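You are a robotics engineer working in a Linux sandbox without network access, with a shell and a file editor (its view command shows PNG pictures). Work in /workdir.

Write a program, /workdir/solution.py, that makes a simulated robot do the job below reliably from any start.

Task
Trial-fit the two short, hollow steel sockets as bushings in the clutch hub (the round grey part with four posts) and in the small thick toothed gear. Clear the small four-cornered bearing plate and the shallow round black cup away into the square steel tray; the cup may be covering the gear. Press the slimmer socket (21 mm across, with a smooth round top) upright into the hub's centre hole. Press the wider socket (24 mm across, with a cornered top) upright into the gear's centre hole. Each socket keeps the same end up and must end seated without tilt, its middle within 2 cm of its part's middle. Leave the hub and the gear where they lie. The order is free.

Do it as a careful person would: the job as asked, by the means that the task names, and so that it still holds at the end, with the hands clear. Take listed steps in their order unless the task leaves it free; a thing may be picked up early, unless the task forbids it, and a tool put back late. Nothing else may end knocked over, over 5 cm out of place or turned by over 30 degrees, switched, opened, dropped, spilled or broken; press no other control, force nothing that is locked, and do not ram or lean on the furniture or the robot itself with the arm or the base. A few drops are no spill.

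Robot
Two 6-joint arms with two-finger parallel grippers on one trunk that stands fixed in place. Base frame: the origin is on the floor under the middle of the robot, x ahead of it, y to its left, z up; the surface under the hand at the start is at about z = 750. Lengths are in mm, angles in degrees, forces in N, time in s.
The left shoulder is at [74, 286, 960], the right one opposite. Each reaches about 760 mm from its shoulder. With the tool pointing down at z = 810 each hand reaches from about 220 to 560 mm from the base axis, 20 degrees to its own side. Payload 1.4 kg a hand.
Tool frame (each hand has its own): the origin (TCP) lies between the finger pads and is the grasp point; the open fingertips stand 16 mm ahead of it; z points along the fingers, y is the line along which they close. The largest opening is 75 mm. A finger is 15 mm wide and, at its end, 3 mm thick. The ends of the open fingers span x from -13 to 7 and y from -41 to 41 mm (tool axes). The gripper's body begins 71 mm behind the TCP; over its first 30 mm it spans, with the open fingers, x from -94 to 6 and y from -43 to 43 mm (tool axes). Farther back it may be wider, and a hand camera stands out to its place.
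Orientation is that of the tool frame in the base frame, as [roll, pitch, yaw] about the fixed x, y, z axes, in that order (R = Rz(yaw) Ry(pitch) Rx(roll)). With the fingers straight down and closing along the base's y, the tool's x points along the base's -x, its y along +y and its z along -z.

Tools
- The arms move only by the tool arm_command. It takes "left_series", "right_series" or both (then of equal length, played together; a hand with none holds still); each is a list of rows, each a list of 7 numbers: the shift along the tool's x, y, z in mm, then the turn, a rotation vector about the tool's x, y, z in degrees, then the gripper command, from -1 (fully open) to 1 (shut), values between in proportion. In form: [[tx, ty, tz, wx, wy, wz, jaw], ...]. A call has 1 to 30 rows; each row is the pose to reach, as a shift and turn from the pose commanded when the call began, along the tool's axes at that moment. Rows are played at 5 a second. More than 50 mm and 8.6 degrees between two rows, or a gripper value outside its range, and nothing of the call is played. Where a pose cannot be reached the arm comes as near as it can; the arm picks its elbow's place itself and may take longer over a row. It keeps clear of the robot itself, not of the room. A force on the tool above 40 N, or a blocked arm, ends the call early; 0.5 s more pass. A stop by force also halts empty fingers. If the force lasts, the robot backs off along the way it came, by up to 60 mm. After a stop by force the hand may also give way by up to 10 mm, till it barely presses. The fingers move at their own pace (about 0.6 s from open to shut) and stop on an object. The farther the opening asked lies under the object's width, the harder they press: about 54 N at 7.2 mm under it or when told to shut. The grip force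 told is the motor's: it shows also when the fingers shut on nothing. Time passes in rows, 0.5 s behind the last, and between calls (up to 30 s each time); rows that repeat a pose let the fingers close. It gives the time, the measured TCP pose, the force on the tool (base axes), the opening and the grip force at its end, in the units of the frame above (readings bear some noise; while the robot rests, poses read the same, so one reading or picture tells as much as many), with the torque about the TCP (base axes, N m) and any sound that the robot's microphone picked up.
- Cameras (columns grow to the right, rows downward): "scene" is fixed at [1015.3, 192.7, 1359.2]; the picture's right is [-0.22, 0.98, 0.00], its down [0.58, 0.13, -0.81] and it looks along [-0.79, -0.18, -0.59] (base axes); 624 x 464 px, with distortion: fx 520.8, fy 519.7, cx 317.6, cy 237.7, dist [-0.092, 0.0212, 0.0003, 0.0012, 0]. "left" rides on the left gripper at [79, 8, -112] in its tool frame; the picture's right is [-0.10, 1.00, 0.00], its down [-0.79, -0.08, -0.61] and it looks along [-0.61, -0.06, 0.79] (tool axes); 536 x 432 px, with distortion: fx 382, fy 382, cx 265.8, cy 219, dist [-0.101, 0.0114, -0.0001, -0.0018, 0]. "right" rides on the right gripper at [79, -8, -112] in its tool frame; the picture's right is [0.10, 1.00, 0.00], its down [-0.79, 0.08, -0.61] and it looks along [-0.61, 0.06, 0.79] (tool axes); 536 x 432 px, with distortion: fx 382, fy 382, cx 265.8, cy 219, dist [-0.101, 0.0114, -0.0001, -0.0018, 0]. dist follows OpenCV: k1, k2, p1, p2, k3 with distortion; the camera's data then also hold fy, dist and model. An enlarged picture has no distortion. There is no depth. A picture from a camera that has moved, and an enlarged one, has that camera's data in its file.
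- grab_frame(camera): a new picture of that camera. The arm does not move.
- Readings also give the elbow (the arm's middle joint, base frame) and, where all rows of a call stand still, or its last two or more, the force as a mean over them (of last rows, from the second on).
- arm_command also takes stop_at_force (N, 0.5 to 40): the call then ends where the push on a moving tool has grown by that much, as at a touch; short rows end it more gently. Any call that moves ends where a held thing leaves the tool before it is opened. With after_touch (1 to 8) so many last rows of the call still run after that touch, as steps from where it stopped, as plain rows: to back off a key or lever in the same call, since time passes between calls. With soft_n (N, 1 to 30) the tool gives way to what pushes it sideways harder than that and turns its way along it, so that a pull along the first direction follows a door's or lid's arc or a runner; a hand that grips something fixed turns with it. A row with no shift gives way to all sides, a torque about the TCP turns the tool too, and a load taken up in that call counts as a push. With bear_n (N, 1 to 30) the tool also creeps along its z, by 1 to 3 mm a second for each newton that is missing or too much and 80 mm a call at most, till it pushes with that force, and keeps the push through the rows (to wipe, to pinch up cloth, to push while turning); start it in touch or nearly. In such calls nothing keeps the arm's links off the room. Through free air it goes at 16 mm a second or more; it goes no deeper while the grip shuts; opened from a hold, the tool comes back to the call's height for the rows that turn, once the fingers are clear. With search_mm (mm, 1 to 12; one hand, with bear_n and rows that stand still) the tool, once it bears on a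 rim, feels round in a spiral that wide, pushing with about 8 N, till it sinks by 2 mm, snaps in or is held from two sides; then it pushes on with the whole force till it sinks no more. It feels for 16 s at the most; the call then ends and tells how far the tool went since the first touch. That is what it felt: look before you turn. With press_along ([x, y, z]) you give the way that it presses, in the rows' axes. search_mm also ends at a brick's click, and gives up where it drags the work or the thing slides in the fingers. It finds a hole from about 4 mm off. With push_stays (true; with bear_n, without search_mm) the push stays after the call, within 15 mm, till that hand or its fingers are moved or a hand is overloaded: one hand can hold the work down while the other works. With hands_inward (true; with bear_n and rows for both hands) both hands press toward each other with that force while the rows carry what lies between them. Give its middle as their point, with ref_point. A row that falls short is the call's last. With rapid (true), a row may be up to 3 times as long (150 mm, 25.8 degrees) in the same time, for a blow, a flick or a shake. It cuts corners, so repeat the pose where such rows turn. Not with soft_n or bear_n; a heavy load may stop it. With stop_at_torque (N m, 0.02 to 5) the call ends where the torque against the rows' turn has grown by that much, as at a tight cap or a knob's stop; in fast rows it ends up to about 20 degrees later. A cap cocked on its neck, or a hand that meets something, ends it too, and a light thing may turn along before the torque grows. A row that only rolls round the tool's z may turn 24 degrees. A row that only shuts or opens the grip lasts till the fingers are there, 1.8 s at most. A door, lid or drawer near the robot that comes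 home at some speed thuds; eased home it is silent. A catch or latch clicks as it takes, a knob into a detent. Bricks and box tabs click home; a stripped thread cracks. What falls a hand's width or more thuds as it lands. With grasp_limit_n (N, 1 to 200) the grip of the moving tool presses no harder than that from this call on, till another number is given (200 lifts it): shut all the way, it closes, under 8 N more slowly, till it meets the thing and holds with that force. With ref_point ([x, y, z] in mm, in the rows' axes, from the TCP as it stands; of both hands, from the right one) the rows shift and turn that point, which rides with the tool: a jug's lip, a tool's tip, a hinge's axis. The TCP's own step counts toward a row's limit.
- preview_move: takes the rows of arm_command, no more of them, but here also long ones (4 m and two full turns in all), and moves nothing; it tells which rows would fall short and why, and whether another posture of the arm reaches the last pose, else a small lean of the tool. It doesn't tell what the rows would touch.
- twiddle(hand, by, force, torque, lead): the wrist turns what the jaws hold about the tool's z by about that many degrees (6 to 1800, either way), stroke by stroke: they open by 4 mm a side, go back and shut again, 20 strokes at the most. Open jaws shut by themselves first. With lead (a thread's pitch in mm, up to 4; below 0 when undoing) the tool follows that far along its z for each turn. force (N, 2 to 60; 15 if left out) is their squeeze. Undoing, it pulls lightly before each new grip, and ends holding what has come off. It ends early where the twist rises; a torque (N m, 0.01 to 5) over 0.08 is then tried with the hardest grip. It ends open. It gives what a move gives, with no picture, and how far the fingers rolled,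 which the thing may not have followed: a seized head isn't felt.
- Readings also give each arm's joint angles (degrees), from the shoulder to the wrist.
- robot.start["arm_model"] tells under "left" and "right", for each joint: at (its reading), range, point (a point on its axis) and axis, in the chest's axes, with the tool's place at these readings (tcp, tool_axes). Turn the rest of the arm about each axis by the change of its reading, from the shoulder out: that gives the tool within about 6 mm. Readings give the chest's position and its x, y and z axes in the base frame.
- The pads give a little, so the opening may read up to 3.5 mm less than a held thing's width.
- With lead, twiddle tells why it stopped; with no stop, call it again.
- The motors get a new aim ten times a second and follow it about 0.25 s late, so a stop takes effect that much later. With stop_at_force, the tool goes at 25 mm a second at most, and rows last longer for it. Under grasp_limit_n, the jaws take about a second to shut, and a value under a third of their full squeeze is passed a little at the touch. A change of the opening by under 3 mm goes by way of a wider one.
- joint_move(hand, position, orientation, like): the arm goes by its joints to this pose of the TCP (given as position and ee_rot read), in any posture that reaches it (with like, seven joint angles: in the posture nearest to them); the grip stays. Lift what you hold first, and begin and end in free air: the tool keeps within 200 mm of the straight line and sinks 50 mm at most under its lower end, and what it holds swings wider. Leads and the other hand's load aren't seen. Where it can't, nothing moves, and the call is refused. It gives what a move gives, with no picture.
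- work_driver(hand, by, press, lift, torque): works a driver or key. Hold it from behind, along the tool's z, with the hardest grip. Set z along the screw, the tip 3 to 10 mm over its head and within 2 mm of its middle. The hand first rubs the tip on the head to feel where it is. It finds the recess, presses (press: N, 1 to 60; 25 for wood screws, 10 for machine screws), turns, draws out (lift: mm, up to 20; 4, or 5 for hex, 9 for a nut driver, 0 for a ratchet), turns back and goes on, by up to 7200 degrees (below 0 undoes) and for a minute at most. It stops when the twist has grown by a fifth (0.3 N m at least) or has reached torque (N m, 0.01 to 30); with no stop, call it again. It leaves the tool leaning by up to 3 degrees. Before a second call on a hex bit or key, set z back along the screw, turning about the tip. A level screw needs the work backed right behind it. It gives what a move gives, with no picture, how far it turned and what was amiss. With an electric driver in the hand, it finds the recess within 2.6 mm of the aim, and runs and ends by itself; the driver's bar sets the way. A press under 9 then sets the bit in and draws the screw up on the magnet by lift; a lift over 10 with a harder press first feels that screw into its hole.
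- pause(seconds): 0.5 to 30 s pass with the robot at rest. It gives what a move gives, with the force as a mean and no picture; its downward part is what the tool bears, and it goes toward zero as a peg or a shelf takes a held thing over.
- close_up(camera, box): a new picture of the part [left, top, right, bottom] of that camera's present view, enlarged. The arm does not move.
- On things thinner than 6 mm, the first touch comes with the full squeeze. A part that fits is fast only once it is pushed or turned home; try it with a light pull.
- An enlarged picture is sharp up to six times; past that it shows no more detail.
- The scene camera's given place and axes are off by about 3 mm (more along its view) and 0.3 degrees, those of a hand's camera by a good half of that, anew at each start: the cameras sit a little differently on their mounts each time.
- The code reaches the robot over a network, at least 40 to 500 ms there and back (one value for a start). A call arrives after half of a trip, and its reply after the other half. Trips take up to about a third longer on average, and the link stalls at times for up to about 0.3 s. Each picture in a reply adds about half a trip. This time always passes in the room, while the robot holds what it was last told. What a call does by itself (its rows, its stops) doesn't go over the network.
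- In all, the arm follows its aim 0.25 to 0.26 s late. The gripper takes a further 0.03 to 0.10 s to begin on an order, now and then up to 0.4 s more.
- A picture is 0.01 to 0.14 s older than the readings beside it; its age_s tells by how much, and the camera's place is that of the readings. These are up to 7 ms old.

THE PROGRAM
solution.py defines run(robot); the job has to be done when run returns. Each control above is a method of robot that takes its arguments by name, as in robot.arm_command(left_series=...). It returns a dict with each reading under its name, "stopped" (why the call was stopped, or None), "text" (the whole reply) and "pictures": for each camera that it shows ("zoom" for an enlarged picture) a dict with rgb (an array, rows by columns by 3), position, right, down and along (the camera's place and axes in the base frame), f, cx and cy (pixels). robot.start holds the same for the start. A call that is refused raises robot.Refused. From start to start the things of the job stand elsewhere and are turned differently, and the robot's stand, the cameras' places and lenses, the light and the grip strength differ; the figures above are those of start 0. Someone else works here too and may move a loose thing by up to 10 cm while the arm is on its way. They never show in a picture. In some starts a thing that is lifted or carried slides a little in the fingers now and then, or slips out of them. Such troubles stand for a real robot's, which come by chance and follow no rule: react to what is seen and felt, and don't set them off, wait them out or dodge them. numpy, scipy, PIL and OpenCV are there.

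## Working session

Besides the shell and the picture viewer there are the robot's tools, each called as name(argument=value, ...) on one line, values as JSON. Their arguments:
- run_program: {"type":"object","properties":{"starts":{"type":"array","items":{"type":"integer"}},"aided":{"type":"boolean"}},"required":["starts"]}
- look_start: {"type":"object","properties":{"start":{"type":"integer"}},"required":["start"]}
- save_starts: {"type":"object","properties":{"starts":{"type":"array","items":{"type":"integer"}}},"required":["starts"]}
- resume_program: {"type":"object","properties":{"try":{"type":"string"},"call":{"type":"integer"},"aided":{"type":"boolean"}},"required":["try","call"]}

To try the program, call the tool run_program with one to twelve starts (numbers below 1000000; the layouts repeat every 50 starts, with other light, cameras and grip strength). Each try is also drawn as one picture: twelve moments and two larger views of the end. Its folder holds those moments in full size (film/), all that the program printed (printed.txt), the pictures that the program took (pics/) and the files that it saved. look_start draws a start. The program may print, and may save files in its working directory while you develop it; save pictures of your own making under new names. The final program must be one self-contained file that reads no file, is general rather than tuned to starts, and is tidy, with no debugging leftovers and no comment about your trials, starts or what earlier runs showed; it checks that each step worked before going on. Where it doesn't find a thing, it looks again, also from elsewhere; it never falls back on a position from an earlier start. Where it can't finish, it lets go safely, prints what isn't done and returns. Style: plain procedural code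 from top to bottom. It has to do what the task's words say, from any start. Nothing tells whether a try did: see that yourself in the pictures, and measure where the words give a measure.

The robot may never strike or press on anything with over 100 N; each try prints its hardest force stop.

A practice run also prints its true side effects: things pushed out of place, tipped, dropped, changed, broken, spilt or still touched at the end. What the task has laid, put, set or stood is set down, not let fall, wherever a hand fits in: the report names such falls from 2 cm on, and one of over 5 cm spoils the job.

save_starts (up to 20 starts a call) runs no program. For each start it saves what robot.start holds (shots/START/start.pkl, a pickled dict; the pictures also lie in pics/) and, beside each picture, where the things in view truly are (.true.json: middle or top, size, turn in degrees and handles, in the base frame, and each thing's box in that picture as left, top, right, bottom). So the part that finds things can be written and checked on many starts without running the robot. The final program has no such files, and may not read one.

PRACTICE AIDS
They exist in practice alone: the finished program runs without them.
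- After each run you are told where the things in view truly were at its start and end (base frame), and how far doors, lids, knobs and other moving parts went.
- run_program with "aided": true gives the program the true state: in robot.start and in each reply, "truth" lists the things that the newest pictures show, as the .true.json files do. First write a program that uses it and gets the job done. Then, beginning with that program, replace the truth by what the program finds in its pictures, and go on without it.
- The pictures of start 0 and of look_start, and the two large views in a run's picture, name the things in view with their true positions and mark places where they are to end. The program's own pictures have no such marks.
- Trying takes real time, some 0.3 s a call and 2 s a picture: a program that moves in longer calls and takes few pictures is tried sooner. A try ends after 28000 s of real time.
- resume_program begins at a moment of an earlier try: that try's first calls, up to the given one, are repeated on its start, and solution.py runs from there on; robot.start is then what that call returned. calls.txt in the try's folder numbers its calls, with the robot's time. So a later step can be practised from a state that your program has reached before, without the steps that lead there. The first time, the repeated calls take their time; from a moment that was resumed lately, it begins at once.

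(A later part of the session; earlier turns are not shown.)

```bash
cd /workdir && cat src/20_arm.py src/30_survey.py
```

```text
# ---------------------------------------------------------------- the arms' geometry

DOWN = np.diag([-1.0, 1.0, -1.0])
WRIST = np.array([-44.0, 0.0, -166.4])
SHOULDER_OUT, UPPER_ARM, FOREARM, WRIST_LINK = 20.0, 264.0, 252.3, 73.7
JOINT_LOW = np.array([-120.0, -30, 18, -65, -75, -110])
JOINT_HIGH = np.array([120.0, 110, 150, 98, 75, 110])
JOINT_SLACK = np.array([0.14, 0.6, 0.22, 0.17, 0.17, 0.2])
JOINT_STIFFNESS = np.array([24.4, 24.4, 24.4, 3.05, 3.05, 3.05])
MOST_STRAIN, MOST_BEND = 7.3, 18.0
LEAST_ELBOW, EASY_ELBOW, SLUGGISH_ELBOW = 19.5, 28.0, 38.0
NO_FORCE = np.zeros(3)
FULL_GAP = 75.0
TIP = 16.0


def attitude(heading, lean):
    """Tool axes with the fingers closing level, leaning outward along the heading."""
    return turn([0, 0, heading]) @ turn([0, -lean, 0]) @ DOWN


def wrist_of(hand, pose):
    """Where the forearm ends, from the arm's base, and the hand's pitch, yaw and roll for a tool pose."""
    place = placed(pose, WRIST) - BASE[hand]
    swing = turn([0, 0, bearing(place)])
    angles = Rotation.from_matrix(swing.T @ pose["rot"] @ DOWN).as_euler("YXZ", degrees=True)
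    return np.r_[place + WRIST_LINK * swing @ turn([0, angles[0], 0]) @ UP, angles]


def tool_at(hand, wrist):
    link = turn([0, 0, bearing(wrist)]) @ turn([0, wrist[3], 0])
    rot = link @ turn([wrist[4], 0, 0]) @ turn([0, 0, wrist[5]]) @ DOWN
    return {"pos": BASE[hand] + wrist[:3] - WRIST_LINK * link @ UP - rot @ WRIST, "rot": rot}


def joints_at(wrist, least_elbow=0.0):
    """Swing, shoulder, elbow (0 when stretched), wrist pitch, wrist yaw and roll."""
    out, up = norm(wrist[:2]) - SHOULDER_OUT, wrist[2]
    cosine = (out ** 2 + up ** 2 - UPPER_ARM ** 2 - FOREARM ** 2) / (2 * UPPER_ARM * FOREARM)
    elbow = max(np.arccos(np.clip(cosine, -1, 1)), np.radians(least_elbow))
    shoulder = np.arctan2(out, up) - np.arctan2(FOREARM * np.sin(elbow), UPPER_ARM + FOREARM * np.cos(elbow))
    shoulder, elbow = np.degrees([shoulder, elbow])
    return np.r_[bearing(wrist), shoulder, elbow, 180 + wrist[3] - shoulder - elbow, wrist[4:]]


def joints_of(hand, pose):
    return joints_at(wrist_of(hand, pose))


def pose_of(hand, joints):
    upper_arm, forearm = UPPER_ARM * turn([0, joints[1], 0]) @ UP, FOREARM * turn([0, joints[1:3].sum(), 0]) @ UP
    place = turn([0, 0, joints[0]]) @ (upper_arm + forearm + [SHOULDER_OUT, 0, 0])
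    return tool_at(hand, np.r_[place, joints[1:4].sum() - 180, joints[4:]])


def folded(swing):
    return np.array([swing, 9.0, 74.0, 94.0, 0.0, 0.0])


def finger_sections(gap, side):
    """Corners of cross-sections of one finger in the tool frame, from its tip to its root."""
    return np.array([[[x, side * (gap / 2 + y), z] for x in (back, 7) for y in (0, thick)]
                     for z, back, thick in ((TIP, -8, 3), (-14, -32, 8), (-45, -56, 19), (-68, -92, 26))], float)


def finger_edges(gap):
    edges = []
    for side in (-1, 1):
        for start, end, count in (([4.2, 0, 14.5], [-4.8, 0, 14.5], 20), ([-9.8, 0, 11.5], [-30.8, 0.1, -15.5], 25),
                                  ([6.2, 3.15, 12.5], [6.2, 7, -11.5], 25), ([6.2, 0.8, 14.8], [6.2, 2.2, 14.8], 10)):
            edges.append(line(*(np.add([start, end], [0, gap / 2, 0]) * [1, side, 1]), count))
    return np.vstack(edges)


def gripper_points(gap):
    """Points on the fingers, and points on the gripper's body, camera and wrist, in the tool frame."""
    fingers = []
    for side in (-1, 1):
        sections = finger_sections(gap, side)
        edges = np.vstack([np.linspace(a, b, 6) for a, b in zip(sections, sections[1:])])
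        fingers.append(np.linspace(edges[:, :2], edges[:, 2:], 4).reshape(-1, 3))
    half = max(44, gap / 2 + 26)
    body = [[x, y, z] for x in np.linspace(-94, 7, 6) for y in np.linspace(-half, half, 7) for z in (-71, -100)]
    camera = [[86 + x, y, -121 + z] for x, z in ((-17, 0), (17, 0), (0, 17), (9, 9)) for y in (-20, 0, 20)]
    rod = [[x, y, -116] for x in (10, 30, 50) for y in (-12, 12)]
    wrist = [ring(38, z, middle=WRIST[:2])[::15, :3] for z in (-130, -165, -200)]
    return np.vstack(fingers), np.vstack([body, camera, rod, *wrist])


# ---------------------------------------------------------------- knowing where a hand is

def read_pose(job, hand):
    reading = job["reading"]
    return {"pos": np.array(reading[hand + "_position"], float),
            "rot": Rotation.from_euler("xyz", reading[hand + "_ee_rot"], degrees=True).as_matrix()}


def gap_of(job, hand):
    return job["reading"][hand + "_finger_gap"]


def corrected(job, hand, pose):
    """The true pose that goes with a pose as the motors read it."""
    return tool_at(hand, wrist_of(hand, pose) + job[hand]["error"])


def true_pose(job, hand):
    return corrected(job, hand, read_pose(job, hand))


def joints_for(job, hand, pose):
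    """The joint readings at which the tool truly has this pose, or falls short of it rather than lock the elbow."""
    return joints_at(wrist_of(hand, pose) - job[hand]["error"], LEAST_ELBOW)


def enlarged(job, view, box):
    """A new picture of this part of the view, with the camera where the view has it."""
    reply = job["robot"].close_up(camera=view["camera"], box=[int(round(v)) for v in box])
    return compose(view, relative(view["as_read"], view_of(reply["pictures"]["zoom"])))


def close_up(job, view, point, radius):
    size = np.array(view["rgb"].shape[1::-1], float)
    half = np.clip(radius * view["f"][0] / norm(point - view["pos"]) / size[1], 1 / 12, 1 / 2) * size
    middle = np.clip(project(view, point), half, size - half)
    return enlarged(job, view, np.r_[middle - half, middle + half])


def grab(job, camera):
    view = view_of(job["robot"].grab_frame(camera=camera)["pictures"][camera])
    return dict(view, camera=camera, as_read={"pos": view["pos"], "rot": view["rot"]})


def hull(name):
    return np.vstack([ring(radius, z)[::3, :3] for radius, top in SOLIDS[name] for z in (0, top)])


def masked(job, hand, view, with_load=True):
    """The view with a mask over the gripper and what it holds."""
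    solids = [np.array([[x, y, z] for x in (-94, 7) for y in (-70, 70) for z in (-62, -90)], float)]
    for side in (-1, 1):
        sections = finger_sections(gap_of(job, hand) - 1, side)
        solids += [np.vstack(pair) for pair in zip(sections, sections[1:])]
    if with_load and "held" in job[hand]:
        solids.append(placed(job[hand]["held"], hull(job[hand]["held"]["kind"])))
    hidden = np.zeros(view["rgb"].shape[:2], np.uint8)
    for solid in solids:
        pixels = project(view, placed(true_pose(job, hand), solid))
        cv2.fillConvexPoly(hidden, cv2.convexHull(pixels.astype(np.int32)), 255)
    return dict(view, hidden=hidden)


def measure_mount(job, hand):
    """Find from the fingertips in its picture how the hand's camera sits on the gripper."""
    tool = read_pose(job, hand)
    zoom = close_up(job, grab(job, hand), tool["pos"], 42)
    fingers = dict(tool, kind="fingers", edges=finger_edges(gap_of(job, hand)))
    slide = [3, 3, 3, 0, 0, 0]
    fingers = max((fitted([zoom], shifted(fingers, zoom["rot"] @ [a, b, 0]), slide)
                   for a in (-2.5, 0, 2.5) for b in (-2.5, 0, 2.5)), key=lambda f: f["score"])
    fingers = fitted([zoom], fitted([zoom], fingers, slide), slide)
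    if fingers["score"] > job[hand].get("mount", {"score": -1})["score"]:
        job[hand]["mount"] = relative(zoom, dict(tool, score=fingers["score"],
                                                 pos=(fingers if fingers["score"] > 0.6 else tool)["pos"]))


def look(job, hand):
    """A picture from the hand's camera; where the bench's grain is recognised, it corrects the hand's pose."""
    arm = job[hand]
    camera_on_tool = relative(arm["mount"], dict(grab(job, hand), pos=np.zeros(3), rot=np.eye(3)))
    guess = compose(true_pose(job, hand), camera_on_tool)
    view = located(guess, job["chart"])
    if view:
        arm["error"] = wrist_of(hand, compose(view, arm["mount"])) - wrist_of(hand, read_pose(job, hand))
    return masked(job, hand, dict(view or guess, sure=bool(view)))


# ---------------------------------------------------------------- moving

def play(job, hand, rows, touching=False):
    """Send rows of six numbers with the hand's present grip. Tells whether they ran to their end.

    A stop is an error, unless the move was meant to touch and the fingers have kept their hold."""
    jaw, gap = float(np.clip(1 - 2 * job[hand]["gap"] / FULL_GAP, -1, 1)), gap_of(job, hand)
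    job["reading"] = job["robot"].arm_command(**{hand + "_series": [[float(v) for v in row] + [jaw] for row in rows]})
    stopped = job["reading"]["stopped"]
    if stopped:
        job[hand].update(lead=np.zeros(6), strain=np.zeros(6), force=NO_FORCE)
        if not touching or abs(gap_of(job, hand) - gap) > 3:
            raise RuntimeError(f"the {hand} arm was stopped: {stopped}")
    return not stopped


def set_gap(job, hand, gap):
    job[hand]["gap"] = gap
    play(job, hand, np.zeros((3, 6)))


def strain(job, hand, joints, force):
    """How far each joint's command has to lie beyond the joint for the held part's foot to give this force.

    The soft arm counts as blocked when its command runs too far ahead, which caps the force."""
    if not force.any():
        return np.zeros(6)
    point = job[hand]["held"]["pos"] if "held" in job[hand] else TIP * UP
    true = joints_of(hand, corrected(job, hand, pose_of(hand, joints)))
    places = np.array([placed(pose_of(hand, true + change), point) for change in np.vstack([np.eye(6), -np.eye(6)])])
    beyond = (places[:6] - places[6:]) / 2 @ force / JOINT_STIFFNESS
    return beyond / max(1, abs(beyond).max() / MOST_STRAIN, abs(beyond[1:4].sum()) / MOST_BEND)


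def follow(job, hand, path, push=None, ramp=1):
    """Go through joint positions. Each joint's command leads by what its friction holds back.

    In a move that is meant to touch, the force grows to push within the first ramp rows.
    A nearly stretched arm is given longer to come to rest."""
    arm, path = job[hand], path + path[-1:] * int(max(SLUGGISH_ELBOW - path[-1][2], 0) / 2)
    shares = (np.arange(1, len(path) + 1) / ramp).clip(0, 1)
    forces = arm["force"] + np.outer(shares, (NO_FORCE if push is None else push) - arm["force"])
    for done in range(0, len(path), 30):
        begin = last = joints_of(hand, read_pose(job, hand))
        lead = arm["lead"]
        start = pose_of(hand, last + lead + arm["strain"])
        rows = []
        for joints, force in zip(path[done:done + 30], forces[done:]):
            lead = np.clip(lead + 5 * (joints - last), -JOINT_SLACK, JOINT_SLACK)
            beyond = strain(job, hand, joints, force)
            step = relative(start, pose_of(hand, joints + lead + beyond))
            rows.append(np.r_[step["pos"], turn_vector(step["rot"])])
            last = joints
        if not play(job, hand, rows, push is not None):
            return
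        end = joints_of(hand, read_pose(job, hand))
        arm.update(lead=last + lead - end, strain=beyond, force=force)
        if push is None:
            dragged = (end - begin) * np.sign(lead) > 0.2
            arm["lead"] = np.where(dragged, 0.9 * np.sign(lead) * JOINT_SLACK, arm["lead"].clip(-JOINT_SLACK, JOINT_SLACK))


def straight(job, hand, goal, step=8.0, push=None, then=()):
    """Move the tool along a straight line to a true pose, easing in, and then through further poses."""
    start = true_pose(job, hand)
    change = np.r_[goal["pos"] - start["pos"], turn_vector(goal["rot"] @ start["rot"].T)]
    loading = strain(job, hand, joints_for(job, hand, goal), NO_FORCE if push is None else push) - job[hand]["strain"]
    count = int(max(norm(change[:3]) / step, norm(change[3:]) / 4) + norm(loading) / 2)
    speeds = np.r_[np.ones(count + 1), 0.62, 0.45, 0.3, 0.12]
    poses = [nudged(start, change * share) for share in speeds.cumsum() / speeds.sum()]
    follow(job, hand, [joints_for(job, hand, pose) for pose in [*poses, *then]], push, len(poses))


def joint_path(hand, stations):
    """Joint positions through the stations, spaced to suit one row each."""
    path = []
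    for a, b in zip(stations, stations[1:]):
        poses = [pose_of(hand, joints) for joints in np.linspace(a, b, 9)]
        steps = [relative(p, q) for p, q in zip(poses, poses[1:])]
        count = int(8 * max(max(norm(s["pos"]) / 24, norm(turn_vector(s["rot"])) / 5) for s in steps)) + 2
        path += list(np.linspace(a, b, count)[1:])
    return path


def arrived(job, hand, goal, within):
    miss = relative(goal, true_pose(job, hand))
    return norm((goal["rot"] @ miss["pos"]) * [1, 1, 0.7]) < within and norm(turn_vector(miss["rot"])) < 1.5 * within


def within_reach(job, hand, pose):
    return corrected(job, hand, pose_of(hand, joints_for(job, hand, pose)))


def settle(job, hand, goal, within):
    """Bring the tool to a true pose, checking by the hand's camera, unless it lands on something. Gives the last view."""
    for _ in range(5):
        for _ in range(3):
            straight(job, hand, goal)
            blocked = job["reading"][hand + "_ft_force"][2] > 13
            if blocked or arrived(job, hand, within_reach(job, hand, goal), within):
                break
        view = look(job, hand)
        if blocked or arrived(job, hand, within_reach(job, hand, goal), within):
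            break
    return view


def swing_to(job, hand, swing):
    """Fold the arm, high above everything, and swing it round."""
    joints = joints_of(hand, read_pose(job, hand))
    if abs(joints - folded(swing)).max() > 4:
        follow(job, hand, joint_path(hand, [joints, folded(joints[0]), folded(swing)]))


def reach_out(job, hand, pose):
    joints = joints_for(job, hand, pose)
    follow(job, hand, joint_path(hand, [joints_of(hand, read_pose(job, hand)), joints]) + [joints] * 3)


def park(job, hand):
    """Lift the empty hand straight up, then swing it out of the way."""
    for _ in range(5):
        pose = true_pose(job, hand)
        if pose["pos"][2] < TABLE + 75:
            straight(job, hand, shifted(pose, (TABLE + 90 - pose["pos"][2]) * UP))
    job[hand]["gap"] = FULL_GAP
    swing_to(job, hand, 75 * np.sign(BASE[hand][1]))


# ---------------------------------------------------------------- finding the parts

CLEARED = ("cup", "plate")
HOST = {"wide": "gear", "slim": "hub"}
MOUTH = {"wide": 14.9, "slim": 18.3}
SEAT_DEPTH = 14.2
TRAY_FLOOR = 4.0
SOLIDS = {"hub": [(56, 6), (39, 21), (29, 32)], "gear": [(29, 15)], "cup": [(28, 15)], "plate": [(34, 5), (16, 12)],
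          "slim": [(11, 28)], "wide": [(12, 28)], "stool": [(112, 167)]}
FACES = {"cup": {"cup": 0, "upturned cup": 0.1}, "plate": {"plate": 0, "upturned plate": 0.02}}
WORK_LOW, WORK_HIGH = np.array([120, -620]), np.array([820, 560])


def score(part):
    return part["score"]


def first(entry):
    return entry[0]


def doubted(fit, doubt):
    return dict(fit, score=score(fit) - doubt)


def best_fit(view, guesses, freedom=None):
    fits = [dict(fitted([view], guess, freedom), sight=guess["pos"] - view["pos"]) for guess in guesses]
< truncated lines 336-361 >
..., part["sight"] * (z - part["pos"][2]) / part["sight"][2])


def over_tray(job, place):
    tray = job["parts"].get("tray")
    return bool(tray) and abs((place - tray["pos"]) @ tray["rot"][:, :2]).max() < 80


def in_tray(job, name):
    return name in job["parts"] and over_tray(job, job["parts"][name]["pos"])


def mouth_of(job, name):
    return job["parts"][HOST[name]]["pos"] + MOUTH[name] * UP


def depth_of(job, name):
    """How deep a socket stands in its part's hole."""
    if not {name, HOST[name]} <= set(job["parts"]):
        return -np.inf
    off = mouth_of(job, name) - job["parts"][name]["pos"]
    return off[2] if norm(off[:2]) < 5 else -np.inf


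def mosaic(job, view, across):
    size = np.array(view["rgb"].shape[1::-1])
    tile = size / (across - 0.5)
    corners = np.linspace(0, size - tile, across)
    return stitched([enlarged(job, view, [x, y, x + tile[0], y + tile[1]]) for x in corners[:, 0] for y in corners[:, 1]])


def dark_places(view):
    """Places where something of the cup's size is much darker than what lies around it."""
    cell, z = 3.0, TABLE + 20
    grey, seen = top_view(view, view["rgb"].mean(2), WORK_LOW, ((WORK_HIGH - WORK_LOW) / cell).astype(int), cell, z)
    large, small = (cv2.getStructuringElement(cv2.MORPH_ELLIPSE, (size, size)) for size in (25, 9))
    darkness = cv2.morphologyEx(blur(np.log(grey + 12), 1), cv2.MORPH_BLACKHAT, large) * seen
    blobs = blur(cv2.morphologyEx(darkness, cv2.MORPH_OPEN, small), 3)
    return [np.r_[WORK_LOW + cell * np.array(place), z - 7] for _, place in peaks(blobs, 3, 15)]


def level_fits(large, kind, low, high, count):
    size = 1.3 * norm(EDGES[kind][:, :3]).max() + 20
    return [best_fit(cropped(large, guess["pos"], size), [guess])
            for guess in candidates(large, kind, low, high, count, TABLE + 8 * (kind == "cup"))]


def find(large, name, last):
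    """Fits of a part in the view, till one convinces: at its last place, level anywhere, upturned, and aslope.

    At its last place a part counts as seen even when partly covered."""
    fits, places = level_fits(large, name, last["pos"] - 10, last["pos"] + 10, 1) if last else [], []
    if name not in CLEARED:
        fits += [dict(fit, score=0.7) for fit in fits if score(fit) > 0.45 and norm(fit["pos"] - last["pos"]) < 3]
    for kind, doubt in FACES.get(name, {name: 0}).items():
        if all(score(fit) < 0.8 for fit in fits):
            level = sorted(level_fits(large, kind, WORK_LOW, WORK_HIGH, 6), key=score)
            fits += [doubted(fit, doubt) for fit in level]
            places += [fit["pos"] for fit in level[-2:]]
    if name in CLEARED and all(score(fit) < 0.8 for fit in fits):
        for place in places + dark_places(large) * (name == "cup"):
            for kind, doubt in FACES[name].items():
                fits += [doubted(fit, doubt) for fit in sloping_fits(cropped(large, place, 65), kind, place)]
    return fits


def uncovered(view, parts, corner, shape, cell, z):
    """Where a top view of the plane at height z shows none of these parts."""
    free = np.ones(shape, np.float32)
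    for name, part in parts.items():
        if name == "tray":
            points = np.array([[x, y, top] for x in (-87, 87) for y in (-87, 87) for top in (0, 40)])
        else:
            points = hull(name) * [1.06, 1.06, 1]
        cells = (on_level(view, project(view, placed(part, points)), z)[:, :2] - corner) / cell
        cv2.fillConvexPoly(free, cv2.convexHull(cells[:, ::-1].astype(np.int32)), 0)
    return free


def small_things(view, parts):
    """Places where something of a socket's size stands out, each with a doubt that it stands alone on the bench."""
    cell, z = 0.7, TABLE + 22
    shape = ((WORK_HIGH - WORK_LOW) / cell).astype(int)
    grid = np.float32(WORK_LOW) + cell * np.dstack(np.indices(shape, np.float32))
    rgb, seen = top_view(view, view["rgb"], WORK_LOW, shape, cell, z)
    free = seen * uncovered(view, parts, WORK_LOW, shape, cell, z)
    fine, coarse = (edge_field(rgb, sigma)[..., 2] + 1e-9 for sigma in (0.6, 1.5))
    looks = np.dstack([np.log(coarse) / 2, 5 * np.log((rgb[..., 0] + 1) / (rgb[..., 2] + 1))])
    distance = np.where(free > 0, norm(grid - parts["hub"]["pos"][:2]), np.inf)
    bench = distance < distance.min() + 75
    usual = np.percentile(looks[bench], 60, 0)
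    strong = free * fine / (fine + 12 * np.median(fine[bench]))
    radii = cell * norm(np.dstack(np.mgrid[-45:46, -45:46]))
    disc, band = (area / np.float32(area.sum()) for area in (abs(radii - 9) < 3, abs(radii - 25) < 6))
    clutter = (cv2.filter2D(strong, -1, band) + 0.02) / (cv2.filter2D(free, -1, band) + 0.02)
    reach = np.min([norm(grid - base[:2]) for base in BASE.values()], 0)
    found = []
    for value, (i, j) in peaks(cv2.filter2D(strong, -1, disc) - 1.3 * clutter - (reach > 680), 100, 30):
        around = np.vstack([ring(radius, TABLE, grid[i, j])[:, :3] for radius in (20, 26, 32)])
        cells = (on_level(view, project(view, around), z)[:, :2] - WORK_LOW) / cell
        unlike = usual - np.percentile(sample(looks, cells[None, :, ::-1])[0], 60, 0)
        doubt = (unlike - [0.15, 0.4]).clip(0, 0.3).sum() + 3 * max(clutter[i, j] - 0.17, 0)
        doubt += max(reach[i, j] - 560, 0) / 300
        found.append((value - 0.3 * doubt, np.r_[grid[i, j], TABLE], doubt))
    return [(place, doubt) for _, place, doubt in sorted(found, key=first)[-26:] if doubt < 0.5]


def state_of(socket):
    """How a socket rests and, if upright, which one it is. Fallen over, the two look alike."""
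    return "lying" if is_lying(socket) else "on its head" if tilt_of(socket) else socket["kind"]


def trust(job, socket):
    """What looks from close by have said for or against this socket resting so at this place."""
    value = 0.0
    for spot, state in job["notes"]:
        if norm((spot - socket["pos"])[:2]) < 8:
            value = 0.3 if state == state_of(socket) else min(value, 0) - 0.3
    return value


def socket_options(job, view, place, doubt):
    """The sockets as fitted at this place, each with a rank for how likely it is to be there."""
    return [(score(fit) - doubt + trust(job, fit), fit) for fit in resting_fits(view, place)]


def search_sockets(job, view, large, expected):
    """Choose the likeliest places for the sockets from all views so far. One not seen on the bench is sought in its hole."""
    parts, options = job["parts"], job["options"]
    things = [(max(map(first, socket_options(job, cropped(large, place, 55), place, doubt))), place, doubt)
              for place, doubt in small_things(large, parts)]
    for _, place, doubt in sorted(things, key=first)[-4:]:
        options += socket_options(job, close_up(job, view, place + 14 * UP, 25), place, doubt)
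    for name in SOCKETS:
        if HOST[name] in parts:
            mouth = mouth_of(job, name)
            entered = standing(name, mouth - SEAT_DEPTH / 2 * UP, 0)
            options.append((0.42 + trust(job, entered), entered))
            if "sunk" in expected.get(name, ()) and norm((expected[name]["pos"] - mouth)[:2]) < 4:
                options.append((1.2, expected[name]))
    options = [dict(socket, rank=rank) for rank, socket in options if rank > 0.2]
    choices = [[], *([socket] for socket in options)]
    choices += [[one, other] for one in options for other in options
                if (one["kind"], other["kind"]) == SOCKETS and norm(one["pos"] - other["pos"]) > 15]
    for socket in max(choices, key=lambda sockets: sum(socket["rank"] for socket in sockets)):
        parts[socket["kind"]] = socket
    log('  options', view['camera'], [(round(parts[n]['rank'], 2), n, parts[n]['pos'][:2].round(), tilt_of(parts[n])) for n in SOCKETS if n in parts])


def supported(job, name):
    """The cup or plate, moved along its line of sight till it bears on the bench or on something there."""
    floor = TABLE + (TRAY_FLOOR if in_tray(job, name) else MOUTH["wide"] * (name == "cup" and "gear" not in job["parts"]))
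    for rise in range(45):
        part = at_level(job["parts"][name], floor + rise)
        rim, core = (placed(part, hull(name) * [share, share, 1]) for share in (0.9, 0.4))
        if rim[:, 2].min() > floor - 0.5 and clearance(job, core, CLEARED + SOCKETS) > -0.5:
            break
    return part


def search(job, view, large, expected):
    """Add to the known parts those that this view shows."""
    parts = job["parts"] = {name: part for name, part in job["parts"].items() if name not in SOCKETS}
    names = ["tray", "hub", "cup", "gear", "plate"] + ["stool"] * (view["camera"] == "scene")
    fits = [(score(fit), name, fit) for name in names if name not in parts for fit in find(large, name, expected.get(name))]
    for value, name, fit in sorted(fits, key=first, reverse=True):
        taken = any(norm((part["pos"] - fit["pos"])[:2]) < 25 for other, part in parts.items() if other != "tray")
        if value > 0.68 and name not in parts and (name in ("tray", "hub") or not taken):
            parts[name] = fit
            log('  search', fit['kind'], fit['pos'], fit['rot'][:2, 2] * 57, round(value, 2))
    for name in CLEARED:
        if name in parts:
            parts[name] = supported(job, name)
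    if "hub" in parts:
        search_sockets(job, view, large, expected)


def chart_of(view, parts):
    """The bench's grain as the scene camera sees it, without the things that stand on it."""
    return grain(view, MAP_CORNER, MAP_SHAPE) * uncovered(view, parts, MAP_CORNER, MAP_SHAPE, MAP_CELL, TABLE)


def missing(job):
    """The parts that have not been found, or not convincingly. The gear may lie under the cup."""
    found = [name for name, part in job["parts"].items() if part.get("rank", 1) > 0.5]
    found += ["gear"] * ("cup" in found and not in_tray(job, "cup"))
    return [name for name in ("tray", "hub", "gear", "cup", "plate", *SOCKETS) if name not in found]


def survey(job):
    """Find all parts anew: with the scene camera, and what that does not show, with the hands' cameras."""
    expected = job["parts"]
    job.update(parts={}, options=[], scene=grab(job, "scene"))
    large = mosaic(job, job["scene"], 4)
    search(job, job["scene"], large, expected)
    job["chart"] = chart_of(large, job["parts"])
    for hand, swing in (("left", -25), ("right", 25), ("left", 10), ("right", -15), ("left", -50), ("right", 50)):
        if missing(job):
            with contextlib.suppress(RuntimeError, job["robot"].Refused):
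                swing_to(job, hand, swing)
                view = look(job, hand)
                search(job, view, mosaic(job, view, 3), expected)
            let_go(job, hand)


def sight_in_hole(job, hand, view, name):
    """Find from close by how deep a socket stands in its part's hole."""
    job["parts"].pop(name)
    sighted(job, hand, view, HOST[name])
    mouth = mouth_of(job, name)
    zoom = masked(job, hand, close_up(job, view, mouth + 12 * UP, 30))
    guesses = [dict(standing(name, mouth - depth * UP, yaw), sunk=SEAT_DEPTH + 1)
               for depth in np.linspace(0, SEAT_DEPTH, 11) for yaw in range(0, 60, 12)]
    found = max((fitted([zoom], guess, [0.1, 0.1, 3, 0, 0, 5]) for guess in guesses), key=score)
    log('  INHOLE', found['pos'] - mouth, round(score(found), 2), rel(name))
    job["notes"].append((mouth, state_of(found) if score(found) > 0.58 else None))
    if score(found) <= 0.58:
        raise RuntimeError(f"the {name} socket does not stand in the {HOST[name]}")
    job["parts"][name] = found
    return found


def sight_socket(job, hand, view, name):
    """Find a socket on the bench again from close by, and note which one it is and how it rests.

    Where it has just been seen upright, it may be partly hidden."""
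    part = job["parts"][name]
    fits = resting_fits(masked(job, hand, close_up(job, view, middle_of(part), 28)), part["pos"])
    found = max((doubted(fit, -0.15 * (trust(job, fit) > 0 and not tilt_of(fit))) for fit in fits), key=score)
    state = state_of(found) if score(found) > (0.42 if is_lying(found) else 0.52) else None
    log('  sighted', name, state_of(found), found['pos'], found['pos'] - part['pos'], round(score(found), 2), 'yaw', round(yaw_of(found), 1))
    job["notes"] += [(part["pos"], None)] + [(found["pos"], state)] * bool(state)
    if state != state_of(part):
        raise RuntimeError(f"the {name} socket is not as it was thought to be")
    job["parts"][name] = dict(found, kind=name)
    return found


def sighted(job, hand, view, name, anew=False):
    """Find a part again from close by. anew also questions its height and slope."""
    if name in SOCKETS:
        return (sight_in_hole if depth_of(job, name) > -3 else sight_socket)(job, hand, view, name)
    part, radius, top = job["parts"][name], SOLIDS[name][0][0], SOLIDS[name][-1][1]
    kind, place = "posts" if name == "hub" else part["kind"], part["pos"]
    zoom = masked(job, hand, close_up(job, view, place + top / 2 * UP, min(radius + 16, 48)))
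    found = best_fit(zoom, [dict(part, kind=kind)] + candidates(zoom, kind, place - 10, place + 10, 3, place[2]))
    for z in (3, 15, 27) if anew and score(found) < 0.7 else ():
        found = max([found, *sloping_fits(zoom, kind, at_level(part, TABLE + z)["pos"])], key=score)
    lookalike = best_fit(zoom, candidates(zoom, "gear", place - 25, place + 25, 2) if name == "cup" else [])
    log('  sighted', found['kind'], found['pos'], found['pos'] - part['pos'], found['rot'][:2, 2] * 57, round(score(found), 2), 'yaw', round(yaw_of(found), 1), round(score(lookalike), 2))
    if score(found) <= max(0.5, score(lookalike)):
        raise RuntimeError(f"the {name} is not where it was thought to be")
    job["parts"][name] = found
    return found


def sight_load(job, hand, view):
    """Find how far the held socket has slid along its axis between the fingers, or swung round in them."""
    held = job[hand]["held"]
    socket = compose(true_pose(job, hand), held)
    zoom = close_up(job, view, placed(socket, SOCKET_HEIGHT / 2 * UP), 26)
    zoom = relative(socket, masked(job, hand, zoom, with_load=False))
    slid = max((fitted([zoom], dict(held, pos=z * UP, rot=np.eye(3)), [0.05, 0.05, 3, 0, 0, 3])
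                for z in range(-9, 5)), key=score)
    swings = [turn([0, pitch, 0]) for pitch in range(-18, 37, 6)]
    swung = max((fitted([zoom], dict(held, pos=18 * UP + rot @ ((z - 18) * UP), rot=rot), [2, 0.05, 3, 0, 8, 3])
                 for rot in swings for z in range(-8, 5, 2)), key=score)
    log('  load', slid['pos'], round(score(slid), 2), swung['pos'], turn_vector(swung['rot']), round(score(swung), 2))
    askew = score(swung) > score(slid) + 0.1
    job[hand]["held"] = compose(held, swung if askew else dict(slid, rot=np.eye(3)))
    if askew and norm(turn_vector(swung["rot"])) > 5 or max(score(slid), score(swung)) < 0.55:
        raise RuntimeError("the socket sits askew in the fingers")
```

```bash
cd /workdir && sed -n 26,58p src/30_survey.py; cat src/40_plan.py
```

```text
def best_fit(view, guesses, freedom=None):
    fits = [dict(fitted([view], guess, freedom), sight=guess["pos"] - view["pos"]) for guess in guesses]
    return max(fits, key=score, default={"score": 0})


def resting_fits(view, spot):
    """How each socket in each posture best fits the view near this spot. In doubt a socket stands upright."""
    fits = [best_fit(view, sorted(overlaid(view, guesses), key=score)[-2:])
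            for name in SOCKETS for guesses in postures(name, spot)]
    return [doubted(fit, 0.03 * tilt_of(fit) / 90) for fit in fits]


def sloping_fits(view, kind, place):
    """Fits of the cup or plate resting aslope near this place, its face towards the camera. In doubt it lies level."""
    freedom, steepest, fits = [5, 5, 5, 10, 10, 5 * (kind in YAWS)], 45 if kind in YAWS else 65, []
    slopes = [np.array([0, 0, 0, a, b, 0]) for a in range(-60, 61, 10) for b in range(-60, 61, 10)
              if a == b == 0 or np.hypot(a, b) < steepest and unit(view["pos"] - place) @ turn([a, b, 0])[:, 2] > 0.4]
    rough = overlaid(view, [nudged(standing(kind, place, yaw), slope) for yaw in YAWS.get(kind, [0])[::2] for slope in slopes])
    for guess in sorted(rough, key=score)[-4:]:
        fit = best_fit(view, [fitted([view], guess, freedom)], freedom)
        if abs(fit["pos"][2] - place[2]) < 20 and fit["rot"][:, 2] @ guess["rot"][:, 2] > 0.96:
            fits.append(doubted(fit, 0.06))
    return fits


def at_level(part, z):
    """The part moved along the line of sight on which it was found, till its foot is at height z."""
    return shifted(part, part["sight"] * (z - part["pos"][2]) / part["sight"][2])


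def over_tray(job, place):


# ---------------------------------------------------------------- choosing hands and grips

GRIP_LEVEL = {"cup": 5.5, "plate": 5.5, "slim": 11.0, "wide": 10.0}
PRESS_LEVEL, LYING_LEVEL = 19.0, 2.5
GRIP_WIDTH = {"cup": 55.0, "upturned cup": 55.0, "plate": 30.0, "upturned plate": 51.5, "slim": 17.0, "wide": 20.0}
OPENING = {"cup": 75.0, "upturned cup": 75.0, "plate": 46.0, "upturned plate": 68.0, "slim": 40.0, "wide": 42.0}
SIDES = {"slim": 6, "wide": 6, "upturned plate": 4}
BOSS_RADIUS, BOSS_HEIGHT, BOSS_TOP, RUN_UP = 16.0, 6.5, 11.0, 3.0
HOOK_TILT, SCAN = 6.0, 26.0
LEANS, VIEWING_LEAN, FLATTEST_LEAN = (-27, 48), 12, 54
BEAM_EDGE = np.array([166.0, 866.0])


def clearance(job, points, without=()):
    """The least distance from these points to the known things on the bench and the beam that bears the arms."""
    least = (points[:, ::2] - BEAM_EDGE).max(1).min()
    for name, part in job["parts"].items():
        if name not in without:
            local = (points - part["pos"]) @ part["rot"]
            if name == "tray":
                solids = [(abs(abs(local[:, :2]).max(1) - 82) - 4, 40)]
            else:
                solids = [(norm(local[:, :2]) - radius, top) for radius, top in SOLIDS[name]]
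            least = min(least, *(np.maximum(beside, local[:, 2] - top).min() for beside, top in solids))
    return least


def room_at(job, places, name):
    """How far these places are from all things but the named one, as seen from above."""
    return clearance(job, np.reshape(places, (-1, 3)) - 200 * UP, [name])


def shortfall(value, least, enough):
    return np.inf if value < least else (max(enough - value, 0) / (enough - least)) ** 2


def awkwardness(job, hand, pose, shape, touching):
    """A cost for how near a pose comes to the joints' ends, the bench, other things and grips that failed."""
    joints = joints_for(job, hand, pose)
    cost = 2 * shortfall(np.minimum(joints - JOINT_LOW, JOINT_HIGH - joints).min(), 4, 28)
    if cost < np.inf:
        fingers, body = (placed(pose, points) for points in shape)
        cost += shortfall(clearance(job, fingers, touching), 2, 12) + shortfall(fingers[:, 2].min() - TABLE, 1, 2)
        cost += shortfall(min(clearance(job, body), body[:, 2].min() - TABLE), 6, 25)
        cost += shortfall(clearance(job, placed(pose_of(hand, joints), shape[1]), job["parts"]), 3, 10)
        cost += 0.5 * sum(norm(pose["pos"] - grip["pos"]) < 12 and norm(pose["rot"] - grip["rot"]).max() < 0.25
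                          for grip in job[hand]["failed"])
    return cost


def grip_pose(name, foot, heading, lean, level=None):
    """The tool's pose when it holds a part that stands at foot, with the fingertips at that level above it."""
    rot, level = attitude(heading, lean), (level or GRIP_LEVEL[name]) + max(-lean, 0) / 4
    corner = foot + turn([0, 0, heading]) @ [-7.5 * np.cos(np.radians(2 * max(lean, 0))), 0, level]
    return {"pos": corner - rot @ [7, 0, TIP], "rot": rot}


def squared_up(part, heading):
    """The nearest heading at which the fingers meet the part's sides squarely."""
    sides = 2 if is_lying(part) else SIDES.get(part["kind"])
    return heading + wrap(yaw_of(part) - heading, 360 / sides) if sides else heading


def squared_headings(part, ahead):
    return {round(squared_up(part, ahead + aside), 1) for aside in range(-60, 61, 12)}


def tilt_along(part, heading):
    """The part's tilt, negative where its top points against the heading."""
    return tilt_of(part) * (1 if abs(wrap(yaw_of(part) - heading, 360)) < 90 else -1)


def tray_spots(job, name):
    """Places on the tray's floor with their costs: clear of what lies there, and leaving room for the next thing."""
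    tray, radius = job["parts"]["tray"], SOLIDS[name][0][0]
    spots = []
    for local in [np.array([x, y, TRAY_FLOOR]) for x in (-36, 0, 36) for y in (-36, 0, 36) if x or y]:
        spot = placed(tray, local)
        room = room_at(job, spot, name) - radius
        spots.append((shortfall(room, 6, 14) * 0.3 + 0.3 * (0 in local), spot))
    return [entry for entry in spots if entry[0] < np.inf]


def best_delivery(job, hand, name, lean, gap):
    """Cost, place and heading for leaving a part that is held with this lean and gap."""
    shape = gripper_points(gap + 10)
    if name in SOCKETS:
        spots = [(0, job["parts"][HOST[name]]["pos"] + MOUTH[name] * UP)]
        swings = [(0, 0), (-SCAN, -HOOK_TILT), (SCAN, -HOOK_TILT)]
    else:
        spots, swings = tray_spots(job, name), [(0, 0)]
    options = [(np.inf, None, None)]
    for cost, spot in spots:
        for aside in (0, -15, 15, -30, 30):
            heading = bearing(spot - BASE[hand]) + aside
            worst = max(awkwardness(job, hand, grip_pose(name, spot, heading + twist, lean + tilt), shape,
                                    [name, HOST.get(name)]) for twist, tilt in swings)
            options.append((cost + worst + (aside / 60) ** 2, spot, heading))
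    return min(options, key=first)


def grip_on(job, name, heading, lean):
    """The tool's pose for gripping a part as it rests."""
    part = job["parts"][name]
    level = LYING_LEVEL if is_lying(part) else PRESS_LEVEL if name in SOCKETS and depth_of(job, name) > 2 else None
    return compose(part, grip_pose(name, np.zeros(3), heading - yaw_of(part), lean, level))


def grip_plan(job, name, hand, heading, lean):
    """A plan for a grip, with the pose above which the hand's camera gets a good view of the part."""
    return {"hand": hand, "heading": heading, "lean": lean,
            "pose": grip_on(job, name, heading, lean if lean >= 0 else VIEWING_LEAN)}


def opening(job, name):
    """How wide the fingers go round a part: less round a socket that is hemmed in."""
    part = job["parts"][name]
    hemmed_in = name in SOCKETS and room_at(job, part["pos"], name) < 26
    return GRIP_WIDTH[name] + 10 + 3 * is_lying(part) if hemmed_in else OPENING[part["kind"]]


def best_plan(job, name, hands):
    """The hand, lean and heading that suit both picking a part up and leaving it, or None.

    Only as a last resort does a hand lean very flat, or stretch for the plate, which can be pushed nearer."""
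    part, shape = job["parts"][name], gripper_points(opening(job, name))
    under = [other for other, thing in job["parts"].items() if norm((thing["pos"] - part["pos"])[:2]) < 20]
    choosy = name == "plate" and not job["last resort"]
    plans = [(np.inf, None)]
    for hand, lean in itertools.product(hands, range(0, 1 + (FLATTEST_LEAN if job["last resort"] else LEANS[1]), 3)):
        ahead = bearing(part["pos"] - BASE[hand])
        cost, heading = min((awkwardness(job, hand, grip_on(job, name, heading, lean), shape, under)
                             + ((heading - ahead) / 90) ** 2, heading) for heading in squared_headings(part, ahead))
        cost += ((lean - 13) / 30) ** 2
        stretched = joints_for(job, hand, grip_on(job, name, heading, lean))[2] < EASY_ELBOW
        if cost < min(plans, key=first)[0] and not (choosy and stretched):
            cost += best_delivery(job, hand, name, lean, GRIP_WIDTH[part["kind"]])[0]
            plans.append((cost, grip_plan(job, name, hand, heading, lean)))
    log('  plan', name, min(plans, key=first)[0], list((min(plans, key=first)[1] or {}).values())[:3])
    return min(plans, key=first)[1]


def pushing_pose(foot, way, rot):
    """The tool's pose, rolled onto its side, with the shut fingers set to push the plate's boss that way."""
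    lower_finger = finger_sections(0, -np.sign(rot[2, 1]))[:2] @ rot.T
    across = 0.5 + np.clip(way @ rot[:, 0], -0.42, 0.42)
    tip, root = (1 - across) * lower_finger[:, 1] + across * lower_finger[:, 3]
    touch = tip + (root - tip) * (BOSS_TOP - GRIP_LEVEL["plate"]) / (root - tip)[2]
    return {"pos": foot - BOSS_RADIUS * way + BOSS_TOP * UP - touch, "rot": rot}


def best_push(job, name, hands):
    """The hand, pose and shift that best bring the plate nearer to the arm that serves the tray, or None.

    Rolled onto its side, a hand reaches farther than it can grip. If not behind the boss, it gets onto its top."""
    foot, shape = job["parts"][name]["pos"], gripper_points(0)
    home = min(BASE.values(), key=lambda base: norm(base - job["parts"]["tray"]["pos"]))
    room = min(room_at(job, foot, name) - 0.5, 33)
    plans = [(np.inf, None)]
    for shift in [turn([0, 0, angle]) @ [length, 0, 0] for angle in range(0, 360, 15) for length in (25, 50)]:
        way, gain = unit(shift), norm(foot - home) - norm(foot + shift - home)
        if gain < 8 or room_at(job, np.linspace(foot, foot + shift, 12), name) < room:
            continue
        for hand, aside, lean, roll in itertools.product(hands, (-15, 0, 15), range(36, 58, 3), (-90, 90)):
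            rot = attitude(bearing(foot - BASE[hand]) + aside, lean) @ turn([0, 0, roll])
            behind = pushing_pose(foot, way, rot)
            on_top = shifted(pushing_pose(foot, unit(rot[:, 2] * [1, 1, 0]), rot), BOSS_HEIGHT * UP)
            for doubt, pose in ((0, behind), (1.6, on_top)):
                poses = [shifted(pose, travel) for travel in np.linspace(-RUN_UP * way, shift, 3)]
                cost = max(awkwardness(job, hand, pose, shape, [name]) for pose in poses) + (lean / 35) ** 2
                plans.append((cost + doubt - gain / 30, {"hand": hand, "shift": shift, "pose": poses[0], "doubt": doubt}))
    log('  drag', min(plans, key=first)[0], {k: v for k, v in (min(plans, key=first)[1] or {}).items() if k != 'pose'})
    return min(plans, key=first)[1]


def turning_spot(job, hand, name):
    """Cost, place and heading for standing a socket up: on open bench, where the hand can lean both ways."""
    own, shape = job["parts"][name]["pos"], gripper_points(OPENING[name])
    middle = job["parts"]["gear" if "gear" in job["parts"] else "hub"]["pos"]
    spots = [middle + turn([0, 0, angle]) @ [radius, 0, 0] for radius in (65, 90, 115) for angle in range(0, 360, 20)]
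    options = [(np.inf, None, None)]
    for spot in spots + [own]:
        cost = shortfall(room_at(job, spot, name), 18, 40) + norm(spot - own) / 300
        if cost < np.inf and spot[0] > min(own[0] + 25, middle[0] - 30) and not over_tray(job, spot):
            for aside in range(-100, 101, 20):
                heading = bearing(spot - BASE[hand]) + aside
                worst = max(awkwardness(job, hand, grip_pose(name, spot, heading, lean, 4), shape, [name]) for lean in LEANS)
                options.append((cost + worst + (aside / 90) ** 2, spot, heading))
    return min(options, key=first)


def parting_tilt(tilt, lean):
    """The tilt at which to let go of a fallen socket gripped so: for it to drop onto its foot, or else its side."""
    least = min((wrap(tilt + lean - end, 360) for end in LEANS), key=abs)
    return tilt if 24 < abs(least) < 90 else least


def best_righting(job, name, hands):
    """The hand, heading and lean for gripping a fallen socket so as to bring it nearest to upright, or None."""
    part, shape = job["parts"][name], gripper_points(opening(job, name))
    plans = [(np.inf, None)]
    for hand in hands:
        onward = turning_spot(job, hand, name)[0]
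        for heading in squared_headings(part, bearing(part["pos"] - BASE[hand])):
            for lean in range(LEANS[0], LEANS[1] + 1, 3):
                left = abs(parting_tilt(tilt_along(part, heading), lean))
                cost = (left / 15) ** 2 if left < 45 else 9 + shortfall(180 - left, 55, 90)
                cost += onward + awkwardness(job, hand, grip_on(job, name, heading, lean), shape, [name])
                plans.append((cost, grip_plan(job, name, hand, heading, lean)))
    log('  plan', name, min(plans, key=first)[0], list((min(plans, key=first)[1] or {}).values())[:3])
    return min(plans, key=first)[1]
```

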